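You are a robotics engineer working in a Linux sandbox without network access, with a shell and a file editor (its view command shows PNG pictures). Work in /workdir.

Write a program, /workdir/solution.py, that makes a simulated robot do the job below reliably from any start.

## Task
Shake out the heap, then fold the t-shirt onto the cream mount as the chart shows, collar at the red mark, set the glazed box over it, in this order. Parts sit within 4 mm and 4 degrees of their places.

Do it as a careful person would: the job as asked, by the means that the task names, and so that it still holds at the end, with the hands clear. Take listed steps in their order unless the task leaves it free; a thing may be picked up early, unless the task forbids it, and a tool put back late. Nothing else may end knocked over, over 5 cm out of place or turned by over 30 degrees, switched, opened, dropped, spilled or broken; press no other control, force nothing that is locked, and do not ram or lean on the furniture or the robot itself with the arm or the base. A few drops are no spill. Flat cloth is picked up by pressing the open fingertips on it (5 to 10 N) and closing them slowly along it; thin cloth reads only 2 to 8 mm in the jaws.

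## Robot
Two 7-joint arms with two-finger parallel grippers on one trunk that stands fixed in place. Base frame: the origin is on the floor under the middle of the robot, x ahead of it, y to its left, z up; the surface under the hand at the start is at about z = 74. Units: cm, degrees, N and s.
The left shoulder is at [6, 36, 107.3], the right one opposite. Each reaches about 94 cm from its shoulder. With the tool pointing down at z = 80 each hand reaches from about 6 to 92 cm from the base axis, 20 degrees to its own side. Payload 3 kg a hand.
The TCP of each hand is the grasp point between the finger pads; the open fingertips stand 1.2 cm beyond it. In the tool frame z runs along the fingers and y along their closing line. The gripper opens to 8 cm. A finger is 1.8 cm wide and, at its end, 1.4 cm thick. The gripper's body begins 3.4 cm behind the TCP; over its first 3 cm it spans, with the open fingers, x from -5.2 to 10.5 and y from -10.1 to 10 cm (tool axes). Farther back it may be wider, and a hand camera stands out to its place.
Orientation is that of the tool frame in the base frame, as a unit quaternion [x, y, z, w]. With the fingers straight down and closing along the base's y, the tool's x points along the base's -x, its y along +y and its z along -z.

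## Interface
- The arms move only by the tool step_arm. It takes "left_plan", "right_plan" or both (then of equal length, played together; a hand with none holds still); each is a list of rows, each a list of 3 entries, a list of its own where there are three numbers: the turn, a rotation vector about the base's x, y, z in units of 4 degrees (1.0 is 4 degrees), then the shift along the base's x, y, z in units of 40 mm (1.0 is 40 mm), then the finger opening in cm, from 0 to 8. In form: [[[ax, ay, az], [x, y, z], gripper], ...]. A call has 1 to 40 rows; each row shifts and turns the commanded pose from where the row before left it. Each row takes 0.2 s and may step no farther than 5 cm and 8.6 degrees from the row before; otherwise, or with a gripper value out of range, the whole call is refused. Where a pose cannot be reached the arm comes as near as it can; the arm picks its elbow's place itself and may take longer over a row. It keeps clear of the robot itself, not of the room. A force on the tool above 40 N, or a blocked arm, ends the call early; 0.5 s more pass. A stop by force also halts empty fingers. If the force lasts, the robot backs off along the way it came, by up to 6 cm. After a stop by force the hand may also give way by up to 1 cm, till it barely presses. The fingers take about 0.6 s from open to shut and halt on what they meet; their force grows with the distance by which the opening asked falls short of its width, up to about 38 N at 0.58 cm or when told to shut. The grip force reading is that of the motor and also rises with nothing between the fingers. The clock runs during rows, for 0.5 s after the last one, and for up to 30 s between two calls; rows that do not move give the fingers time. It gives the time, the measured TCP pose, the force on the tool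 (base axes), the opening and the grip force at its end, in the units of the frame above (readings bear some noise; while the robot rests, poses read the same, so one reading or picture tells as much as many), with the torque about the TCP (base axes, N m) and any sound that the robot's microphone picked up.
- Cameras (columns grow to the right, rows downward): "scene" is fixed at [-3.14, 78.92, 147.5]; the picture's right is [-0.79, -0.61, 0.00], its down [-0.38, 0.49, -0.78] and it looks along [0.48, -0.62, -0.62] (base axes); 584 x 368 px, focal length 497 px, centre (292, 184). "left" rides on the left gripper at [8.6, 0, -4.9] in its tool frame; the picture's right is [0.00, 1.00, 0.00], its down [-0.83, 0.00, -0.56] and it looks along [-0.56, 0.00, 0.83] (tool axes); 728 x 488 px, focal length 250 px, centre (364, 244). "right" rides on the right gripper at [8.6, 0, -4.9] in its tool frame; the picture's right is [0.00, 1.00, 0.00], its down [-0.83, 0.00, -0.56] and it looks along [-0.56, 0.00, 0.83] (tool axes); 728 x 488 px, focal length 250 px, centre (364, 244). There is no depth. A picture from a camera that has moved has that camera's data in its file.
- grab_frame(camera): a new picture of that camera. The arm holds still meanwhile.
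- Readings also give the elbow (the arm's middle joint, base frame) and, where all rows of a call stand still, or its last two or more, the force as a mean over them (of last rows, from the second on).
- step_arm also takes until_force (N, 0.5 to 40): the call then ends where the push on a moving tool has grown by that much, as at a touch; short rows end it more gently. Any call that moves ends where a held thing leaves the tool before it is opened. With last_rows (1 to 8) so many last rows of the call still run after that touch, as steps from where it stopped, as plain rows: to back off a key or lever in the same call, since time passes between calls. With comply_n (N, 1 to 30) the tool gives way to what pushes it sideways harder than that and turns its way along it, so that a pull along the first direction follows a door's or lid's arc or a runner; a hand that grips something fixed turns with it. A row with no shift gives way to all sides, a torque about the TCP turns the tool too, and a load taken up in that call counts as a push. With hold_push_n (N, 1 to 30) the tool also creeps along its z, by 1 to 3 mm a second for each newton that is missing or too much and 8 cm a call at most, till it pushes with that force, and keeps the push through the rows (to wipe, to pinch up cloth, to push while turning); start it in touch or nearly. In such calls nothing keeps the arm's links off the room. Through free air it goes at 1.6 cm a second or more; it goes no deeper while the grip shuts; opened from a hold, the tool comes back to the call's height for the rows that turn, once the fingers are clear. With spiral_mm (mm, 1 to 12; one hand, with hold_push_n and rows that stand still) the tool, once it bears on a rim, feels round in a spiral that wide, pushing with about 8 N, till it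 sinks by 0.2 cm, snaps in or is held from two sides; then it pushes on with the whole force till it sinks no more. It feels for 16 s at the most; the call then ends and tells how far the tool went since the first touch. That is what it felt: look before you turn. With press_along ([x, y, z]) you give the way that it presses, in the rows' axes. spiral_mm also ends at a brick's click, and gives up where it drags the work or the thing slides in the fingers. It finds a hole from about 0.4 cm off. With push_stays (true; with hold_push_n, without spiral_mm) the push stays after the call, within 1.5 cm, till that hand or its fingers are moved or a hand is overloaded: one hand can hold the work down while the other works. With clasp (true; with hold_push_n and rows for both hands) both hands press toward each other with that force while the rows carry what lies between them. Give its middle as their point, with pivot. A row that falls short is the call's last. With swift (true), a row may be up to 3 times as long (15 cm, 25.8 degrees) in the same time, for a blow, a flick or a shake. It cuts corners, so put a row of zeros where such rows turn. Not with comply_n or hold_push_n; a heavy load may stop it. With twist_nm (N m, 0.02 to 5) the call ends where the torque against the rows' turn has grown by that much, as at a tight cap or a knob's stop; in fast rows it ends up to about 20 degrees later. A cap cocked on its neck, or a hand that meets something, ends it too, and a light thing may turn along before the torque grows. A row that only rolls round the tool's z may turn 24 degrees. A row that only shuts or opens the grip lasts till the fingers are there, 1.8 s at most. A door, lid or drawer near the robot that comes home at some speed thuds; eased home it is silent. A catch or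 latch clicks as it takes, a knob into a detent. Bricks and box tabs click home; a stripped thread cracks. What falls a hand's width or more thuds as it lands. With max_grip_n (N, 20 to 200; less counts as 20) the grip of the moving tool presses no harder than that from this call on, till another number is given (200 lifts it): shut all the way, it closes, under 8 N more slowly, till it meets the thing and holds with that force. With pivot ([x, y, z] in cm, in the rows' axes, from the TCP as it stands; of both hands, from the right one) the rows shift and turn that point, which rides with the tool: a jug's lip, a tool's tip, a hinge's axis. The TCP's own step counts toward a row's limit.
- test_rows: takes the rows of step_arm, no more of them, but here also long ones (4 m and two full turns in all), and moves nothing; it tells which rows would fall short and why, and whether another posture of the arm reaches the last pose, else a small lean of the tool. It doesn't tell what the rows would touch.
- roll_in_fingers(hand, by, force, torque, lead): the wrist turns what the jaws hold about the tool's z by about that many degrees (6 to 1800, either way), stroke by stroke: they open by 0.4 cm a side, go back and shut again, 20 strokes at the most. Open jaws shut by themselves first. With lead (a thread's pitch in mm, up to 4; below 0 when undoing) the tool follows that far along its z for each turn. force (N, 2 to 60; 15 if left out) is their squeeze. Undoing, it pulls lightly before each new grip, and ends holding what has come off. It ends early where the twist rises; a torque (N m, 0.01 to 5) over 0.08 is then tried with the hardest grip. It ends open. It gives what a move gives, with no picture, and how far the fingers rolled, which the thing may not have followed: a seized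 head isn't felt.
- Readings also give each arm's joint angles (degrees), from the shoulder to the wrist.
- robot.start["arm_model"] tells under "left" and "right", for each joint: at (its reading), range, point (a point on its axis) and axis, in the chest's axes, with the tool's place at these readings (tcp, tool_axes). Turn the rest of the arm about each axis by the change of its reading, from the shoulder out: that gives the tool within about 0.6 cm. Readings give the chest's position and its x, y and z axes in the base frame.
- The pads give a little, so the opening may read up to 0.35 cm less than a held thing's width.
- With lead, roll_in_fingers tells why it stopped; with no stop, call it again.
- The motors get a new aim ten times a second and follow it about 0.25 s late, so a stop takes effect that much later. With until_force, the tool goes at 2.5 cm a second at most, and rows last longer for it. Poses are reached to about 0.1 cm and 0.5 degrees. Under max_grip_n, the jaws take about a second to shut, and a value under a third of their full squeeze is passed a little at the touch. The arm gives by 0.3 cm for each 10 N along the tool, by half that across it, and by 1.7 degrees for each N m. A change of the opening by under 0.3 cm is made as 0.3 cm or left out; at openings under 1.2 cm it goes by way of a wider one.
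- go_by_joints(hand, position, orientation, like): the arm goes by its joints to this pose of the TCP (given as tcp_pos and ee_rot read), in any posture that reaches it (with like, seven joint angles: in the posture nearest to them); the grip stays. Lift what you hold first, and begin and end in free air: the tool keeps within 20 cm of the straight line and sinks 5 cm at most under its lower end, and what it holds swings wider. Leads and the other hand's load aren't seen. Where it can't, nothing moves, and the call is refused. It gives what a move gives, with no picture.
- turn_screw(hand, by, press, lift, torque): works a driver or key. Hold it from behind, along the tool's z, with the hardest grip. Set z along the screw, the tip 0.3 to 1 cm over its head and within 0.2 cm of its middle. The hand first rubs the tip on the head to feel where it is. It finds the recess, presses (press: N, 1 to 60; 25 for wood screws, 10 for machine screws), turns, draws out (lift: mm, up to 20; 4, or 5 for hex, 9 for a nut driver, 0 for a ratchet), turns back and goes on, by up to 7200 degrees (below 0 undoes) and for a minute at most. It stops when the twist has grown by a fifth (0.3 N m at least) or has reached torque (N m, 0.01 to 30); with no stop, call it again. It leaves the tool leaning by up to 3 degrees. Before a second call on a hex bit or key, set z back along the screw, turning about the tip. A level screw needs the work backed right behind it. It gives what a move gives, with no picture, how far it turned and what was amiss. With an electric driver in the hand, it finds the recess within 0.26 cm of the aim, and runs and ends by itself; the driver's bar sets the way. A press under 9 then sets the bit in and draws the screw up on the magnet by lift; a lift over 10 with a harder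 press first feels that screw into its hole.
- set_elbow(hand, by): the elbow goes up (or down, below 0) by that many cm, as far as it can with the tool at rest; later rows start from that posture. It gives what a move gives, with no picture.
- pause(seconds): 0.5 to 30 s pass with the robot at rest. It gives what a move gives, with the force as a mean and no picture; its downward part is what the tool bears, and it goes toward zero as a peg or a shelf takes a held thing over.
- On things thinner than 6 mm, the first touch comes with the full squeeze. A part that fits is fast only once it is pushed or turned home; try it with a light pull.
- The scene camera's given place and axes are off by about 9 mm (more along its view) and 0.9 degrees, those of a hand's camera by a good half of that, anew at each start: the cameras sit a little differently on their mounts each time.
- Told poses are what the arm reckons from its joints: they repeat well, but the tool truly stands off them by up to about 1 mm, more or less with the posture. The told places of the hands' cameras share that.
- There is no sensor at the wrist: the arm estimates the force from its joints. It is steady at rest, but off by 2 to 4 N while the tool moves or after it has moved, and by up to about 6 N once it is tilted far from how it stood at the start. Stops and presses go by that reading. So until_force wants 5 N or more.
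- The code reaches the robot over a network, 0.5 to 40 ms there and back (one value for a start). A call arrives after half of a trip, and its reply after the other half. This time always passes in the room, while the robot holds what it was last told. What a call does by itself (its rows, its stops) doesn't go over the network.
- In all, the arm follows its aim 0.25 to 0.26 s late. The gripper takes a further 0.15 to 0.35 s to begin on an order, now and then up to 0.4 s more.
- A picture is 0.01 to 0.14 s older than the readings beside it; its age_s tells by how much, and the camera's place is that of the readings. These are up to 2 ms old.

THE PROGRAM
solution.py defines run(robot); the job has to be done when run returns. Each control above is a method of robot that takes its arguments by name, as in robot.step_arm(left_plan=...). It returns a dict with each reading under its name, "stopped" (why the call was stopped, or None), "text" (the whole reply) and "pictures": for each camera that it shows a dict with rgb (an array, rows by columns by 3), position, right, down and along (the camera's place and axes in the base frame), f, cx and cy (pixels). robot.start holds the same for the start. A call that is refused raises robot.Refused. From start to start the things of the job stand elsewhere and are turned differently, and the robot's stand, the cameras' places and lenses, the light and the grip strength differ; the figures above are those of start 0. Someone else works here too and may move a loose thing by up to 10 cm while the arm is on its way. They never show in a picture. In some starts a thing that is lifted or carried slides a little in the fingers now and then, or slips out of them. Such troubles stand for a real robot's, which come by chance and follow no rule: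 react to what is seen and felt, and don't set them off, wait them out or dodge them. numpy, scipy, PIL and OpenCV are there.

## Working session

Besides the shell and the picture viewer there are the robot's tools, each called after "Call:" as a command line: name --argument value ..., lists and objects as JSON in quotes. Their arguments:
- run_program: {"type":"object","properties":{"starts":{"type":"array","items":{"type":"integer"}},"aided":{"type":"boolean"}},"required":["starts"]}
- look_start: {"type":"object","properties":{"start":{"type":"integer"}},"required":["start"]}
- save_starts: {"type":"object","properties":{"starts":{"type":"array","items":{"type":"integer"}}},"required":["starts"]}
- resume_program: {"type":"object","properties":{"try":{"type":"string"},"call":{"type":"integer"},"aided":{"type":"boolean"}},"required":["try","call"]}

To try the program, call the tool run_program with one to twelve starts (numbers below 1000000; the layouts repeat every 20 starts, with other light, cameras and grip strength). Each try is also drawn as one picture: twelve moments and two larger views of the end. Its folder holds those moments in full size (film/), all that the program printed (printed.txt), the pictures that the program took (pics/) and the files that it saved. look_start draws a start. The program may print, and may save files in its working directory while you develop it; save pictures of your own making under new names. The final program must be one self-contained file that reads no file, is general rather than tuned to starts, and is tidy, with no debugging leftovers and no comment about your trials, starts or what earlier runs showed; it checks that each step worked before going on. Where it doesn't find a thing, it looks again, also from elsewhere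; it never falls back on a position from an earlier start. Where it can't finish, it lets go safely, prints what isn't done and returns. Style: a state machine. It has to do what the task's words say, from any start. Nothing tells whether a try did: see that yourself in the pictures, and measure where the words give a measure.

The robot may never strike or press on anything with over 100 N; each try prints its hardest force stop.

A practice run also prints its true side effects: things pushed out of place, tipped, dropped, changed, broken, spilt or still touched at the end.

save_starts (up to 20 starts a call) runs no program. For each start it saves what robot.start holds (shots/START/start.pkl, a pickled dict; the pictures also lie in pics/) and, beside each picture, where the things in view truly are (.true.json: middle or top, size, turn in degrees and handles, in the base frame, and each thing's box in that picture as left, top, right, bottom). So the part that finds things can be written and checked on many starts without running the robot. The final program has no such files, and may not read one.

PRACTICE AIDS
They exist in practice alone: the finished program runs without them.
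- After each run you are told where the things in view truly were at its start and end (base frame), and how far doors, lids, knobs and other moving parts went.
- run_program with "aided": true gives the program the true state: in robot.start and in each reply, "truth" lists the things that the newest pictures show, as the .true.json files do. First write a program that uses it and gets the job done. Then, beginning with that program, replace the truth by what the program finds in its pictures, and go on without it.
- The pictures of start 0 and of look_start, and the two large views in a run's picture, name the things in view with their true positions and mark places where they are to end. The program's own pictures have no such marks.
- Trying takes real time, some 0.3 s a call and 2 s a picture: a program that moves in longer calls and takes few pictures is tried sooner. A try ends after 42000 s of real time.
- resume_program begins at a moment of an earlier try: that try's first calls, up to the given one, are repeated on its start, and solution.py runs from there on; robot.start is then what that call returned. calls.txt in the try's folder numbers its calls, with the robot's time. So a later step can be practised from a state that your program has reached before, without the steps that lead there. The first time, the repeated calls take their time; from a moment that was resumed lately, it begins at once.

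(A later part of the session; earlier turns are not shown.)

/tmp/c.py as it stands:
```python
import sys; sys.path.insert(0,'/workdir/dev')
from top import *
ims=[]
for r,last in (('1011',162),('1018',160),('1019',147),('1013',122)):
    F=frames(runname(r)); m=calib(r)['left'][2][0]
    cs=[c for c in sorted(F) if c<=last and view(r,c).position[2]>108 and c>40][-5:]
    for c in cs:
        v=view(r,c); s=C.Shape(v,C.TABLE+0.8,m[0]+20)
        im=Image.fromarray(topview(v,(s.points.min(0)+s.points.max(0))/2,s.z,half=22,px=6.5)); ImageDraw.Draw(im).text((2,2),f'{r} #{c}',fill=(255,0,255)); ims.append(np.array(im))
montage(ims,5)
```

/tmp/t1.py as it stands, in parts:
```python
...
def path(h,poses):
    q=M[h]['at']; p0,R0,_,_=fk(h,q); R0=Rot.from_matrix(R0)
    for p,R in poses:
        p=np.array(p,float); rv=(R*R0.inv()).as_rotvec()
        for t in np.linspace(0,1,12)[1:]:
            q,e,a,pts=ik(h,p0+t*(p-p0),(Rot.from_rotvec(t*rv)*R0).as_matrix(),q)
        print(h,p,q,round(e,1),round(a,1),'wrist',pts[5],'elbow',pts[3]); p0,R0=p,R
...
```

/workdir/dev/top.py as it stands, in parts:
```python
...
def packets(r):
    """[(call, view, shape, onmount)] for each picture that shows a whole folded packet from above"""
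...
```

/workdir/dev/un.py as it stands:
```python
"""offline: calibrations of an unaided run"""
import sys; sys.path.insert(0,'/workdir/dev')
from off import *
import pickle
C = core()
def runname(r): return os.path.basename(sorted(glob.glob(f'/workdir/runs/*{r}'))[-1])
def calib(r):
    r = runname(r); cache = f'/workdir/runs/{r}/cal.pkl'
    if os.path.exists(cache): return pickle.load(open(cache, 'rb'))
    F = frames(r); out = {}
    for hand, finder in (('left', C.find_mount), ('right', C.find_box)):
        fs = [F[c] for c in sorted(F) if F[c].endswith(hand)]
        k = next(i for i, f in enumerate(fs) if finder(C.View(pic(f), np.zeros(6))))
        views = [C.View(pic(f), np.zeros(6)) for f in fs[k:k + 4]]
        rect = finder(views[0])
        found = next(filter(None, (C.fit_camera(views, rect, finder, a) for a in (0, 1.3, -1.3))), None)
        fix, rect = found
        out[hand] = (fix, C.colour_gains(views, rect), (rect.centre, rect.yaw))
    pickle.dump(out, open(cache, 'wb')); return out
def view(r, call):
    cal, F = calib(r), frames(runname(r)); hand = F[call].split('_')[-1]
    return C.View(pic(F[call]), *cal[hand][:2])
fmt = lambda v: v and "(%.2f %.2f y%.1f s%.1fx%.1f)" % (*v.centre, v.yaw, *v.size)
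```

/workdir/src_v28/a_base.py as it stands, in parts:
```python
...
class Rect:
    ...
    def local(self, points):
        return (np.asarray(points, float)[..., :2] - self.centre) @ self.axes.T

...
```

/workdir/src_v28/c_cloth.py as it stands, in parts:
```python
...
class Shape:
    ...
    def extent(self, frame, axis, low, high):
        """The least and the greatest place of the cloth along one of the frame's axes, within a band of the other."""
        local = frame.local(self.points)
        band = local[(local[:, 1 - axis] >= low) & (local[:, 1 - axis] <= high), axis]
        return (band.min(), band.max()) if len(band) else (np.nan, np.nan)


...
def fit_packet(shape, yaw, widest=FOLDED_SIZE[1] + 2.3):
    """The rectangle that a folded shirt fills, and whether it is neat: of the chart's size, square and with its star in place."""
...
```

View /workdir/pics/t.png

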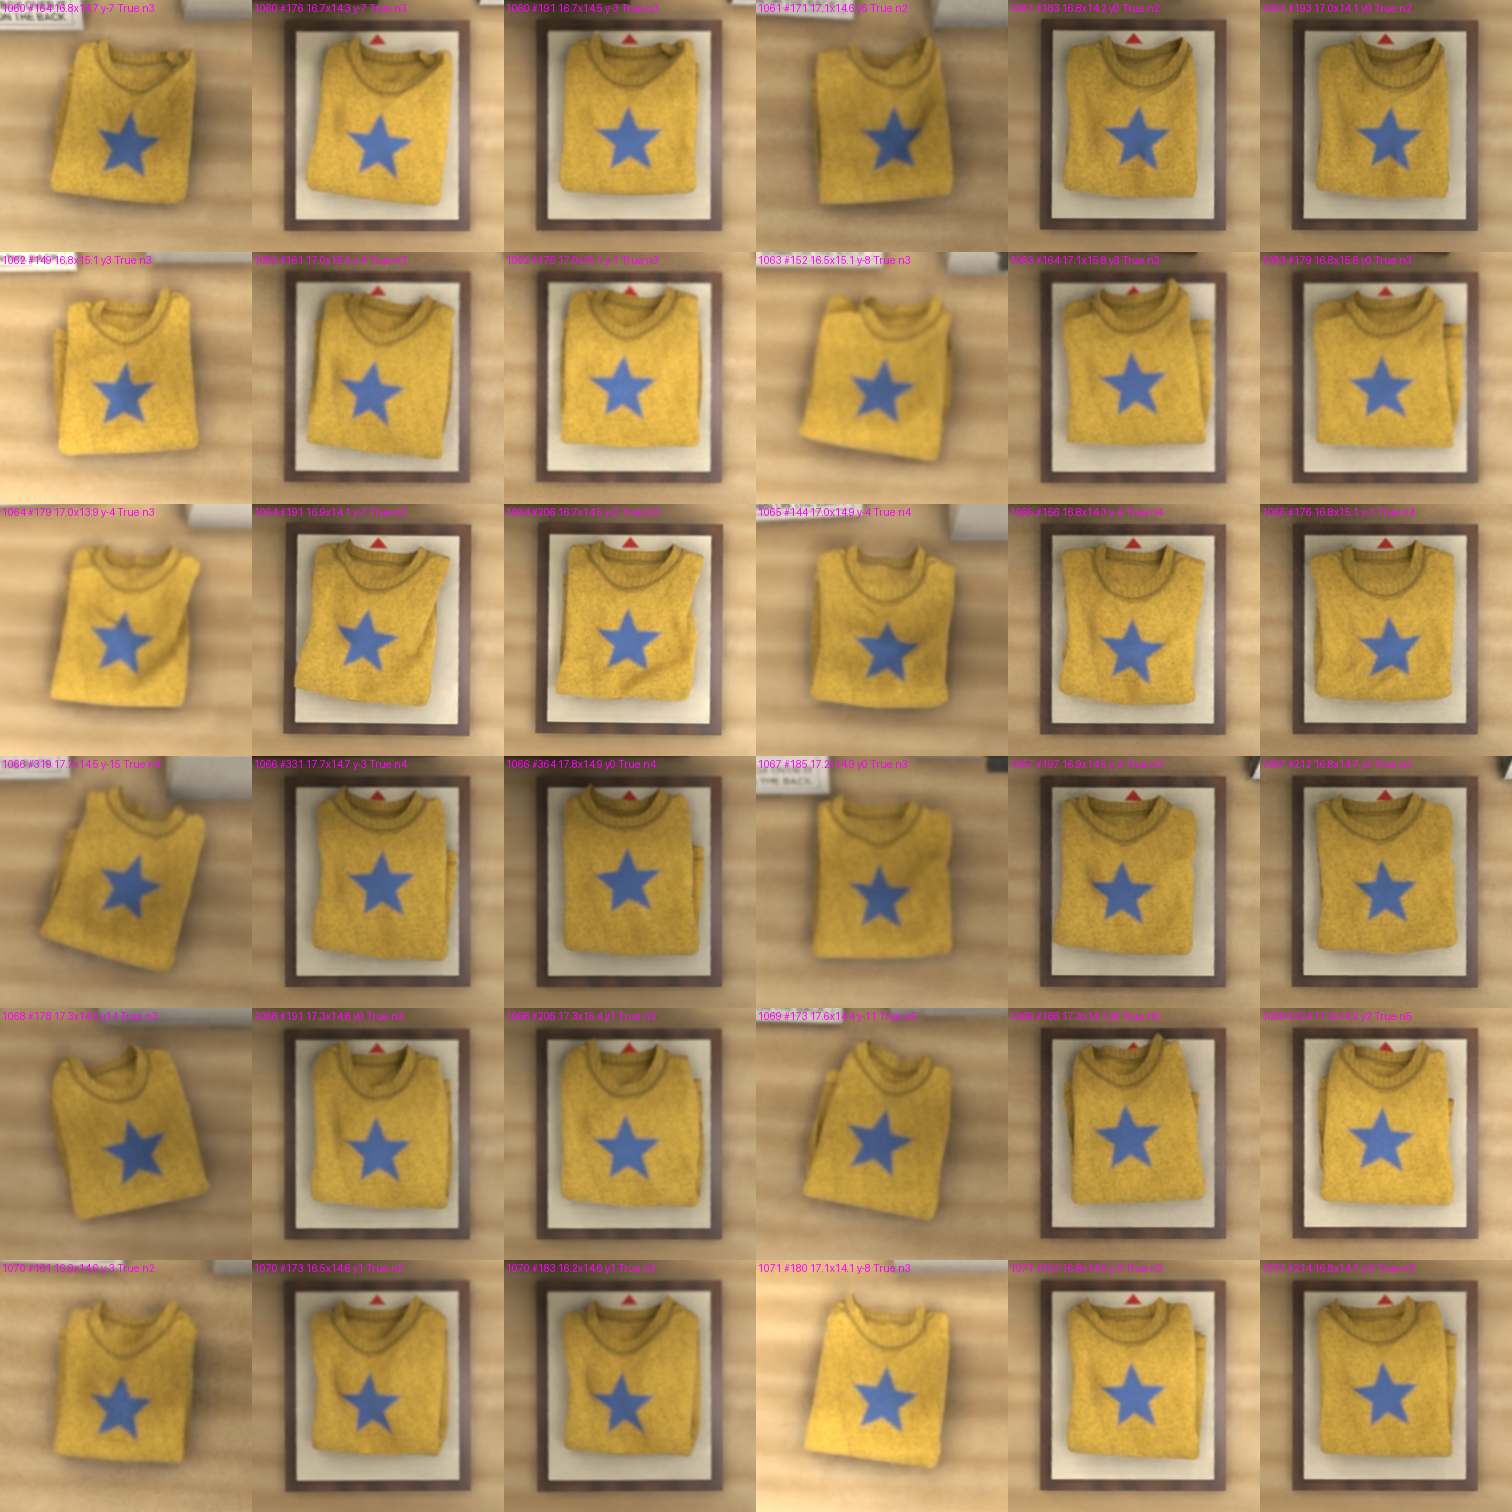

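```bash
cd /workdir; cat dev/c.py; sed -n 1,5p runs/029_start1066/calls.txt; wc -l runs/029_start1066/calls.txt
```

```text
"""c.py cols scale run:call,call ... -> pics/t.png (pictures by call number)"""
import sys; sys.path.insert(0,'/workdir/dev')
from off import *
from PIL import ImageDraw
cols, sc = int(sys.argv[1]), float(sys.argv[2]); ims=[]
for a in sys.argv[3:]:
    r, ps = a.split(':'); r=os.path.basename(sorted(glob.glob(f'/workdir/runs/*{r}'))[-1]); F=frames(r); cs=[]
    for p in ps.split(','):
        lo,_,hi=p.partition('-'); cs+=[c for c in F if int(lo)<=c<=int(hi or lo)]
    for c in cs:
        im=Image.open(F[c]+'.png').convert('RGB')
        if 'scene' not in F[c]: im=im.rotate(180)
        w,h=int(728*sc),int(488*sc); k=min(w/im.width,h/im.height); im=im.resize((int(im.width*k),int(im.height*k)),Image.LANCZOS)
        ImageDraw.Draw(im).text((3,3),f'{r[-3:]} #{c} {F[c].split("_")[-1]}',fill=(255,0,255)); ims.append(np.array(im))
montage(ims,cols)
1 1.7 s step_arm
2 3.4 s step_arm
3 3.4 s grab_frame
4 6.7 s step_arm
5 6.7 s grab_frame
384 runs/029_start1066/calls.txt
```

View /workdir/runs/029_start1063/film.png

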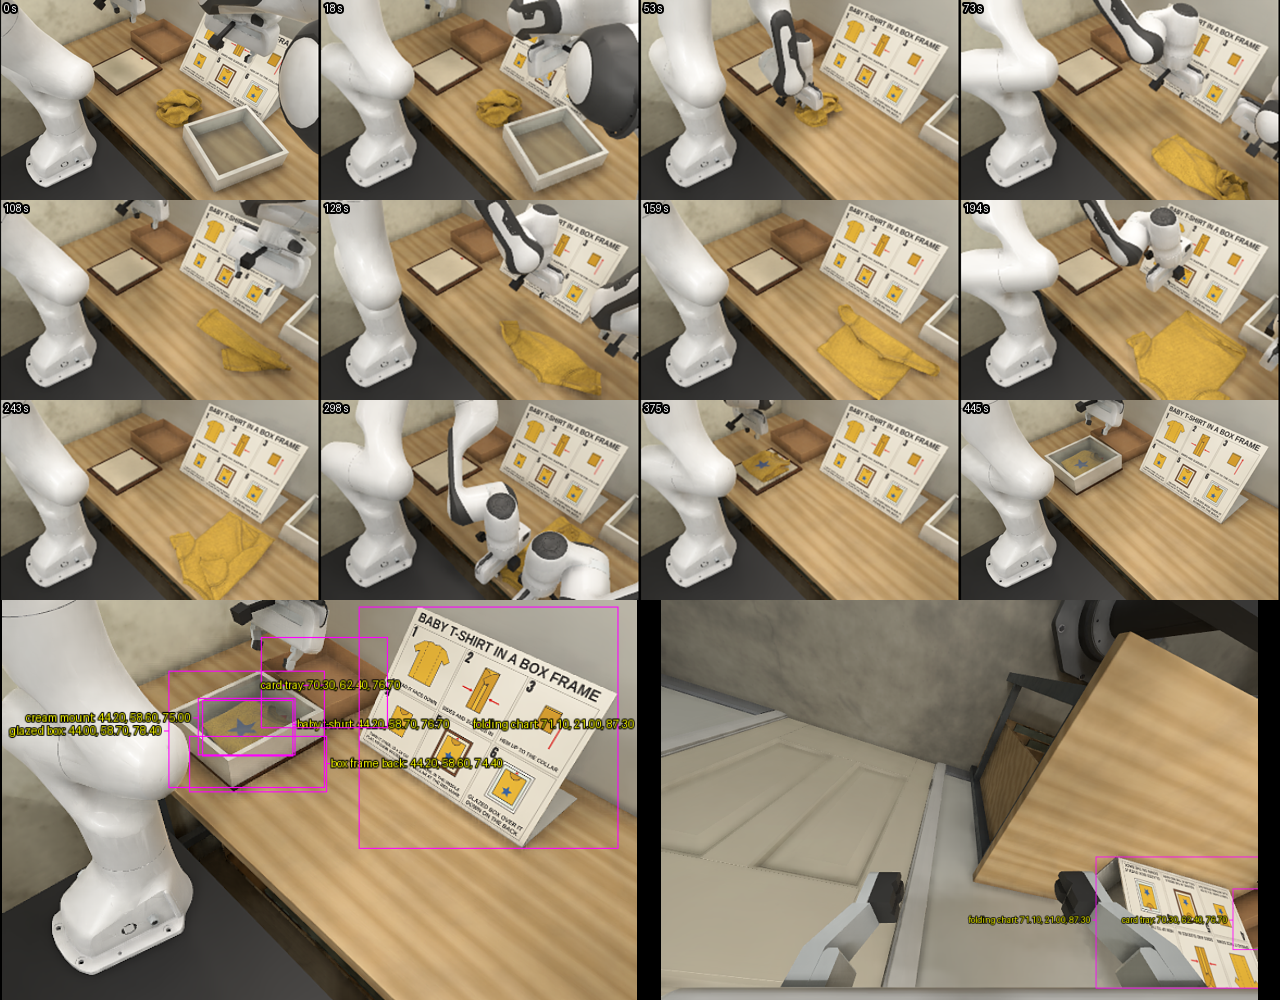

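```bash
cd /workdir; cd dev; cat > wid.py <<'E'
"""wid.py starts: outline measures of the final packet"""
import sys; sys.path.insert(0,'/workdir/dev')
from top import *
for r in sys.argv[1:]:
    P = packets(r); on = [p for p in P if p[3]]; before = [p for p in P if not p[3] and p[0] < on[0][0]]
    out = []
    for c, v, s, o in (before[-1], on[0], on[-1]):
        rect, neat = C.fit_packet(s, 0); ol = rect.local(s.outline)
        steps = []
        for side in (0, 1):
            e = np.array([s.extent(rect, 1, v - .2, v + .2)[side] for v in np.arange(-6, 7.1, .5)]) * (1 if side else -1)
            steps.append(np.nanmax(e[:-3] - e[3:]))
        out.append("ptp %.1fx%.1f out %.1f fill %.2f star %+.1f stepR/L %.1f %.1f" % (*np.ptp(ol, axis=0), (np.abs(ol) - np.array(rect.size) / 2).max(), s.area / np.prod(np.ptp(ol, axis=0)), rect.local(s.star_centre)[1], *steps))
    print(r, " | ".join(out[::2]))
E
python3 wid.py 1060 1061 1062 1063 1064 1065 1066 1067 1068 1069 1070 1071 1046 1047 1048 1049 1050 1051 1052 1054 1055 1056 1057 1059 2>&1 | tail -30
```

```text
1060 ptp 17.3x15.2 out 0.4 fill 0.92 star -0.5 stepR/L 0.2 0.6 | ptp 17.2x14.9 out 0.4 fill 0.94 star -0.1 stepR/L 0.5 0.3
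1061 ptp 17.4x15.0 out 0.3 fill 0.93 star -1.2 stepR/L 0.2 0.8 | ptp 17.4x14.4 out 0.4 fill 0.94 star -0.7 stepR/L 0.4 0.2
1062 ptp 17.5x15.5 out 0.6 fill 0.92 star +0.2 stepR/L 0.1 1.7 | ptp 17.3x15.4 out 0.2 fill 0.95 star +0.9 stepR/L 0.2 0.4
1063 ptp 17.9x15.9 out 1.1 fill 0.87 star -0.2 stepR/L 0.6 0.4 | ptp 17.4x16.2 out 0.6 fill 0.90 star +0.8 stepR/L 2.2 0.2
1064 ptp 17.7x15.2 out 0.7 fill 0.88 star +0.3 stepR/L 0.1 0.7 | ptp 17.2x15.6 out 0.6 fill 0.90 star -0.1 stepR/L 0.5 0.6
1065 ptp 17.8x15.4 out 0.5 fill 0.91 star -0.8 stepR/L 0.3 0.1 | ptp 17.4x15.9 out 0.7 fill 0.91 star -0.8 stepR/L 0.2 0.2
1066 ptp 18.3x15.0 out 0.6 fill 0.90 star -0.7 stepR/L 0.2 1.1 | ptp 18.4x15.2 out 0.5 fill 0.91 star +0.5 stepR/L 1.4 0.2
1067 ptp 17.6x15.4 out 0.4 fill 0.93 star +0.1 stepR/L 0.4 0.2 | ptp 17.4x15.2 out 0.3 fill 0.93 star +0.2 stepR/L 0.4 0.3
1068 ptp 18.3x15.1 out 0.7 fill 0.89 star -0.6 stepR/L 0.4 0.8 | ptp 18.2x15.7 out 0.8 fill 0.90 star +0.6 stepR/L 1.2 0.2
1069 ptp 18.0x15.1 out 0.5 fill 0.90 star +0.1 stepR/L 0.5 1.5 | ptp 18.1x14.7 out 0.4 fill 0.90 star +0.4 stepR/L 0.6 1.2
1070 ptp 17.8x15.1 out 0.8 fill 0.89 star +0.3 stepR/L 0.1 0.9 | ptp 17.2x15.0 out 0.7 fill 0.91 star +1.2 stepR/L 0.2 0.4
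1071 ptp 17.5x14.9 out 0.4 fill 0.90 star -0.5 stepR/L 0.2 0.4 | ptp 17.4x15.2 out 0.4 fill 0.92 star +0.2 stepR/L 1.6 0.2
1046 ptp 17.9x14.9 out 0.7 fill 0.89 star -0.5 stepR/L 0.2 2.4 | ptp 17.3x14.2 out 0.3 fill 0.93 star +0.8 stepR/L 0.3 0.9
1047 ptp 17.6x14.6 out 0.6 fill 0.91 star -0.3 stepR/L 0.2 0.8 | ptp 17.4x15.1 out 0.8 fill 0.91 star -0.2 stepR/L 0.4 0.6
1048 ptp 18.1x14.9 out 0.4 fill 0.89 star +0.5 stepR/L 0.8 1.5 | ptp 18.2x14.8 out 0.6 fill 0.91 star +0.0 stepR/L 0.2 1.6
1049 ptp 17.0x14.1 out 0.3 fill 0.92 star +0.2 stepR/L 0.4 1.6 | ptp 17.4x14.6 out 0.3 fill 0.88 star +1.0 stepR/L 2.3 0.1
1050 ptp 18.4x15.4 out 0.4 fill 0.89 star +0.4 stepR/L 0.2 1.0 | ptp 17.8x15.5 out 0.4 fill 0.91 star +0.8 stepR/L 0.3 0.5
1051 ptp 18.2x14.1 out 0.4 fill 0.88 star +0.2 stepR/L 0.6 1.4 | ptp 17.7x14.1 out 0.4 fill 0.89 star +1.1 stepR/L 1.8 0.8
1052 ptp 18.0x15.3 out 0.4 fill 0.89 star +0.1 stepR/L 0.7 1.3 | ptp 17.5x15.4 out 0.6 fill 0.91 star +0.8 stepR/L 1.7 0.3
1054 ptp 18.5x15.5 out 1.0 fill 0.89 star -0.1 stepR/L 0.3 1.3 | ptp 17.6x15.7 out 0.5 fill 0.92 star +1.2 stepR/L 1.2 0.4
1055 ptp 18.3x14.4 out 0.3 fill 0.89 star +1.2 stepR/L 0.6 0.5 | ptp 17.3x15.5 out 0.4 fill 0.91 star +1.8 stepR/L 1.3 0.3
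1056 ptp 18.2x15.1 out 0.6 fill 0.90 star -0.3 stepR/L 0.3 0.9 | ptp 17.8x15.3 out 0.6 fill 0.90 star -0.1 stepR/L 0.2 0.8
1057 ptp 17.8x14.4 out 0.2 fill 0.92 star +0.5 stepR/L 0.8 0.6 | ptp 17.7x14.3 out 0.3 fill 0.91 star +0.9 stepR/L 0.9 0.1
1059 ptp 17.7x15.6 out 0.5 fill 0.90 star -0.2 stepR/L 0.3 1.5 | ptp 17.3x15.8 out 0.5 fill 0.91 star +0.2 stepR/L 0.2 1.0
```

```bash
cd /workdir; awk '{printf "%s:%s ", $1, substr($4,1,4)}' runs/029_start1066/calls.txt | fold -w 200 | head -20; grep -n -v "step_arm$\|grab_frame$\|test_rows$\|go_by_joints$" runs/029_start1061/calls.txt
```

```text
1:step 2:step 3:grab 4:step 5:grab 6:step 7:grab 8:step 9:grab 10:step 11:grab 12:step 13:grab 14:step 15:grab 16:step 17:grab 18:step 19:grab 20:step 21:grab 22:step 23:step 24:step 25:step 26:step 2
7:grab 28:step 29:grab 30:step 31:grab 32:test 33:step 34:step 35:step 36:step 37:step 38:step 39:grab 40:step 41:go_b 42:go_b 43:test 44:step 45:step 46:step 47:step 48:step 49:step 50:go_b 51:go_b 5
2:step 53:grab 54:step 55:go_b 56:go_b 57:test 58:step 59:step 60:step 61:step 62:step 63:step 64:go_b 65:go_b 66:step 67:grab 68:step 69:go_b 70:go_b 71:test 72:step 73:grab 74:grab 75:step 76:step 7
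7:step 78:step 79:step 80:go_b 81:go_b 82:step 83:grab 84:step 85:grab 86:step 87:go_b 88:go_b 89:test 90:step 91:grab 92:grab 93:step 94:step 95:step 96:step 97:step 98:go_b 99:go_b 100:step 101:grab
 102:step 103:go_b 104:go_b 105:test 106:step 107:grab 108:grab 109:step 110:step 111:step 112:step 113:step 114:go_b 115:go_b 116:step 117:grab 118:step 119:step 120:step 121:step 122:grab 123:step 1
24:go_b 125:go_b 126:test 127:step 128:grab 129:grab 130:step 131:step 132:step 133:grab 134:grab 135:step 136:step 137:step 138:go_b 139:go_b 140:step 141:grab 142:step 143:step 144:grab 145:step 146
:grab 147:step 148:grab 149:step 150:grab 151:step 152:grab 153:step 154:step 155:step 156:step 157:grab 158:step 159:grab 160:step 161:step 162:step 163:step 164:grab 165:step 166:grab 167:step 168:s
tep 169:step 170:step 171:grab 172:step 173:grab 174:step 175:step 176:step 177:step 178:grab 179:test 180:step 181:step 182:step 183:step 184:step 185:step 186:grab 187:test 188:step 189:step 190:ste
p 191:step 192:step 193:step 194:grab 195:step 196:go_b 197:go_b 198:test 199:step 200:step 201:step 202:step 203:step 204:step 205:go_b 206:go_b 207:step 208:grab 209:step 210:go_b 211:go_b 212:test 
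213:step 214:step 215:step 216:step 217:step 218:step 219:go_b 220:go_b 221:step 222:grab 223:step 224:go_b 225:go_b 226:test 227:step 228:step 229:step 230:step 231:step 232:step 233:go_b 234:go_b 23
5:step 236:grab 237:step 238:go_b 239:go_b 240:test 241:step 242:grab 243:grab 244:step 245:step 246:step 247:step 248:step 249:go_b 250:go_b 251:step 252:grab 253:step 254:grab 255:step 256:go_b 257:
go_b 258:test 259:step 260:grab 261:grab 262:step 263:step 264:step 265:step 266:step 267:go_b 268:go_b 269:step 270:grab 271:step 272:go_b 273:go_b 274:test 275:step 276:grab 277:grab 278:step 279:st
ep 280:step 281:step 282:step 283:go_b 284:go_b 285:step 286:grab 287:step 288:step 289:step 290:step 291:grab 292:step 293:go_b 294:go_b 295:test 296:step 297:grab 298:grab 299:step 300:step 301:step
 302:grab 303:grab 304:step 305:step 306:step 307:go_b 308:go_b 309:step 310:grab 311:step 312:step 313:grab 314:step 315:grab 316:step 317:grab 318:step 319:grab 320:step 321:grab 322:test 323:step 3
24:grab 325:step 326:step 327:step 328:step 329:step 330:step 331:grab 332:step 333:step 334:step 335:step 336:grab 337:step 338:grab 339:step 340:grab 341:step 342:step 343:step 344:step 345:step 346
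:grab 347:step 348:step 349:grab 350:step 351:grab 352:step 353:step 354:step 355:step 356:grab 357:step 358:grab 359:step 360:grab 361:step 362:grab 363:step 364:grab 365:step 366:step 367:grab 368:s
tep 369:grab 370:step 371:step 372:step 373:step 374:step 375:step 376:step 377:step 378:grab 379:step 380:grab 381:step 382:grab 383:step 384:grab 
```

```bash
cd /workdir/dev; python3 c.py 4 0.52 029_start1066:117,122,133,134,141,150,157,164,171,178,186,194
```

```text
(no output)
```

View /workdir/pics/t.png

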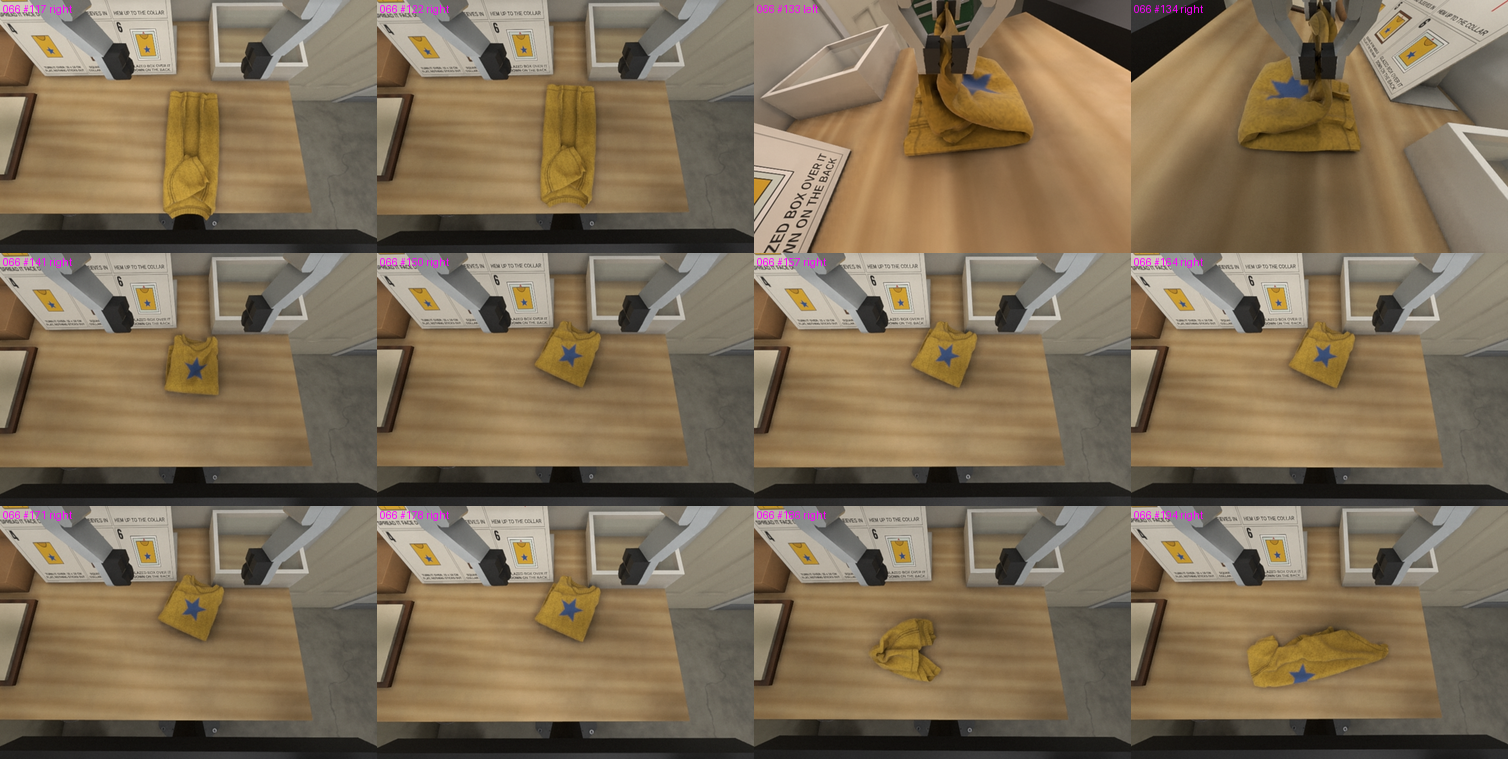

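```bash
cd /workdir/dev; cat > strk.py <<'E'
"""strk.py starts: what the collar stroke and the carry do to the packet"""
import sys; sys.path.insert(0,'/workdir/dev')
from top import *
def step(s, rect):
    st = []
    for side in (0, 1):
        e = np.array([s.extent(rect, 1, v - .2, v + .2)[side] for v in np.arange(-6, 7.1, .5)]) * (1 if side else -1)
        st.append(np.nanmax(e[:-3] - e[3:]))
    return st[0] - st[1]
for r in sys.argv[1:]:
    P = packets(r); on = [p for p in P if p[3]]; before = [p for p in P if not p[3] and on[0][0] - 45 < p[0] < on[0][0]]
    out = []; c0 = None
    for c, v, s, o in before + [on[0], on[-1]]:
        rect, neat = C.fit_packet(s, 0); c0 = rect.centre if c0 is None else c0
        out.append("#%d %s y%+3.0f st%+.1f*%+.1f" % (c, "on" if o else "%+.1f,%+.1f" % tuple(rect.centre - c0), rect.yaw, step(s, rect), rect.local(s.star_centre)[1]))
    print(r, " | ".join(out))
E
python3 strk.py 1060 1061 1062 1063 1064 1065 1066 1067 1068 1069 1070 1071 1046 1047 1048 1049 1050 1051 1052 1054 1055 1056 1057 1059 2>&1 | tail -30
```

```text
1060 #155 +0.0,+0.0 y -7 st-0.3*-0.6 | #158 +0.0,-0.1 y -7 st-0.3*-0.5 | #164 +0.1,-0.1 y -7 st-0.4*-0.5 | #176 on y -7 st-0.2*+0.1 | #191 on y -3 st+0.2*-0.1
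1061 #162 +0.0,+0.0 y +6 st-0.9*-1.2 | #165 +0.1,-0.0 y +5 st-0.5*-1.2 | #171 +0.0,-0.1 y +6 st-0.5*-1.2 | #183 on y +0 st-0.0*-0.7 | #193 on y +0 st+0.2*-0.7
1062 #140 +0.0,+0.0 y +4 st-1.2*+0.2 | #143 -0.0,-0.0 y +3 st-1.6*+0.2 | #149 -0.0,-0.0 y +3 st-1.6*+0.2 | #161 on y -4 st-0.8*+0.9 | #176 on y -1 st-0.2*+0.9
1063 #143 +0.0,+0.0 y -8 st+0.4*-0.2 | #146 -0.1,+0.0 y -8 st+0.0*-0.2 | #152 -0.1,+0.0 y -8 st+0.3*-0.2 | #164 on y +3 st+2.1*+0.6 | #179 on y +0 st+2.0*+0.8
1064 #170 +0.0,+0.0 y -4 st-0.6*+0.3 | #173 -0.3,+0.0 y -5 st-0.5*+0.3 | #179 -0.3,-0.0 y -4 st-0.6*+0.3 | #191 on y -7 st-0.2*+0.5 | #206 on y -2 st-0.1*-0.1
1065 #135 +0.0,+0.0 y -4 st+0.2*-0.9 | #138 +0.0,+0.0 y -4 st+0.2*-0.8 | #144 +0.0,+0.0 y -4 st+0.2*-0.8 | #156 on y -4 st+0.0*-0.4 | #176 on y -1 st+0.1*-0.8
1066 #310 +0.0,+0.0 y-14 st-1.3*-0.8 | #313 +0.8,-0.3 y-15 st-0.9*-0.7 | #319 +0.8,-0.3 y-15 st-0.9*-0.7 | #331 on y -3 st+1.0*+0.4 | #364 on y +0 st+1.2*+0.5
1067 #176 +0.0,+0.0 y +0 st+0.2*+0.0 | #179 -0.0,-0.0 y +0 st+0.2*+0.1 | #185 +0.0,-0.1 y +0 st+0.2*+0.1 | #197 on y -3 st-0.0*+0.4 | #212 on y +2 st+0.1*+0.2
1068 #169 +0.0,+0.0 y+14 st-0.4*-0.7 | #172 +0.0,+0.0 y+14 st-0.3*-0.6 | #178 +0.1,+0.0 y+14 st-0.3*-0.6 | #191 on y +0 st+0.8*+0.5 | #206 on y +1 st+1.0*+0.6
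1069 #164 +0.0,+0.0 y-11 st-1.3*+0.1 | #167 +0.0,-0.0 y-10 st-1.2*+0.1 | #173 -0.0,-0.0 y-11 st-1.1*+0.1 | #186 on y +6 st-0.1*+0.6 | #224 on y +2 st-0.7*+0.4
1070 #152 +0.0,+0.0 y -3 st-0.7*+0.3 | #155 -0.0,-0.1 y -3 st-0.8*+0.3 | #161 -0.0,-0.1 y -3 st-0.8*+0.3 | #173 on y +1 st-0.0*+1.2 | #183 on y +1 st-0.2*+1.2
1071 #171 +0.0,+0.0 y -8 st+0.0*-0.5 | #174 +0.0,-0.0 y -8 st-0.2*-0.5 | #180 +0.0,-0.0 y -8 st-0.2*-0.5 | #192 on y -3 st+1.5*+0.3 | #214 on y -0 st+1.4*+0.2
1046 #159 +0.0,+0.0 y -7 st-2.0*-0.5 | #162 +0.2,-0.0 y -8 st-2.2*-0.5 | #168 +0.1,-0.0 y -8 st-2.1*-0.5 | #180 on y -2 st-1.3*+0.2 | #240 on y -3 st-0.7*+0.8
1047 #339 +0.0,+0.0 y -1 st-7.6*-0.4 | #342 +2.2,-0.2 y -1 st-0.6*-0.4 | #348 +2.2,-0.2 y -0 st-0.6*-0.3 | #360 on y +6 st+0.1*+0.0 | #380 on y +1 st-0.3*-0.2
1048 #177 +0.0,+0.0 y -6 st-1.7*-0.5 | #180 -0.1,+0.0 y -6 st-1.7*-0.5 | #186 -0.1,+0.0 y -6 st-1.9*-0.5 | #200 +0.1,+0.6 y -6 st-0.7*+0.5 | #213 on y -4 st-1.2*+0.5 | #269 on y +1 st-1.5*+0.0
1049 #163 +0.0,+0.0 y +1 st-1.5*+0.1 | #166 -0.0,+0.0 y +1 st-1.5*+0.2 | #172 -0.0,+0.0 y +1 st-1.3*+0.2 | #184 on y -7 st+2.1*+1.3 | #204 on y -3 st+2.2*+1.0
1050 #163 +0.0,+0.0 y -9 st-0.6*+0.4 | #166 +0.4,-0.2 y -9 st-0.7*+0.4 | #172 +0.5,-0.2 y -9 st-0.7*+0.4 | #184 on y +2 st-0.1*+1.0 | #199 on y +3 st-0.2*+0.8
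1051 #202 +0.0,+0.0 y -5 st-0.2*+0.3 | #205 +0.8,-0.1 y -6 st-0.7*+0.2 | #211 +0.8,-0.1 y -6 st-0.8*+0.2 | #223 on y -0 st+0.6*+1.0 | #238 on y -2 st+1.1*+1.1
1052 #189 +0.0,+0.0 y +4 st-0.0*-0.1 | #192 +1.0,+0.0 y +3 st-0.6*+0.1 | #198 +1.0,+0.1 y +3 st-0.6*+0.1 | #210 on y -5 st+1.3*+0.9 | #225 on y -3 st+1.3*+0.8
1054 #156 +0.0,+0.0 y -3 st-1.0*-0.1 | #159 +0.0,-0.0 y -3 st-1.0*-0.1 | #165 +0.0,+0.0 y -4 st-1.0*-0.1 | #177 on y +0 st+0.2*+0.9 | #192 on y -1 st+0.8*+1.2
1055 #177 +0.0,+0.0 y -5 st-0.7*-0.1 | #191 +0.0,+0.2 y -5 st+0.1*+1.0 | #205 -0.1,+0.8 y -6 st+0.1*+1.2 | #217 on y -6 st+0.9*+1.9 | #232 on y -2 st+0.9*+1.8
1056 #191 +0.0,+0.0 y +5 st-0.9*-0.3 | #194 +0.3,-0.0 y +4 st-0.6*-0.3 | #200 +0.2,-0.0 y +4 st-0.6*-0.3 | #213 on y +2 st-0.7*-0.0 | #230 on y +1 st-0.7*-0.1
1057 #161 +0.0,+0.0 y +8 st+0.0*+0.4 | #164 +0.2,-0.0 y +8 st+0.0*+0.5 | #170 +0.3,-0.0 y +8 st+0.2*+0.5 | #182 on y -6 st+0.3*+1.2 | #202 on y -3 st+0.7*+0.9
1059 #150 +0.0,+0.0 y +2 st-1.5*-0.3 | #153 -0.0,+0.1 y +3 st-1.2*-0.3 | #159 -0.1,+0.0 y +3 st-1.2*-0.2 | #171 on y +0 st-0.4*+0.2 | #186 on y -1 st-0.8*+0.2
```

```bash
cd /workdir/dev; ls ../runs/029_start1061/pics | grep png | awk -F_ '{printf "%s ", $1}'; python3 c.py 4 0.52 029_start1066:141-150 029_start1061:135-166
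```

```text
000 000 000 003 006 008 010 012 015 017 019 022 024 032 034 042 045 047 057 077 095 098 105 106 117 124 125 136 142 149 150 163 168 174 180 181 187 188 196 199 201 203 205 208 211 219 221 223 230 233 235 245 247 249 251 
```

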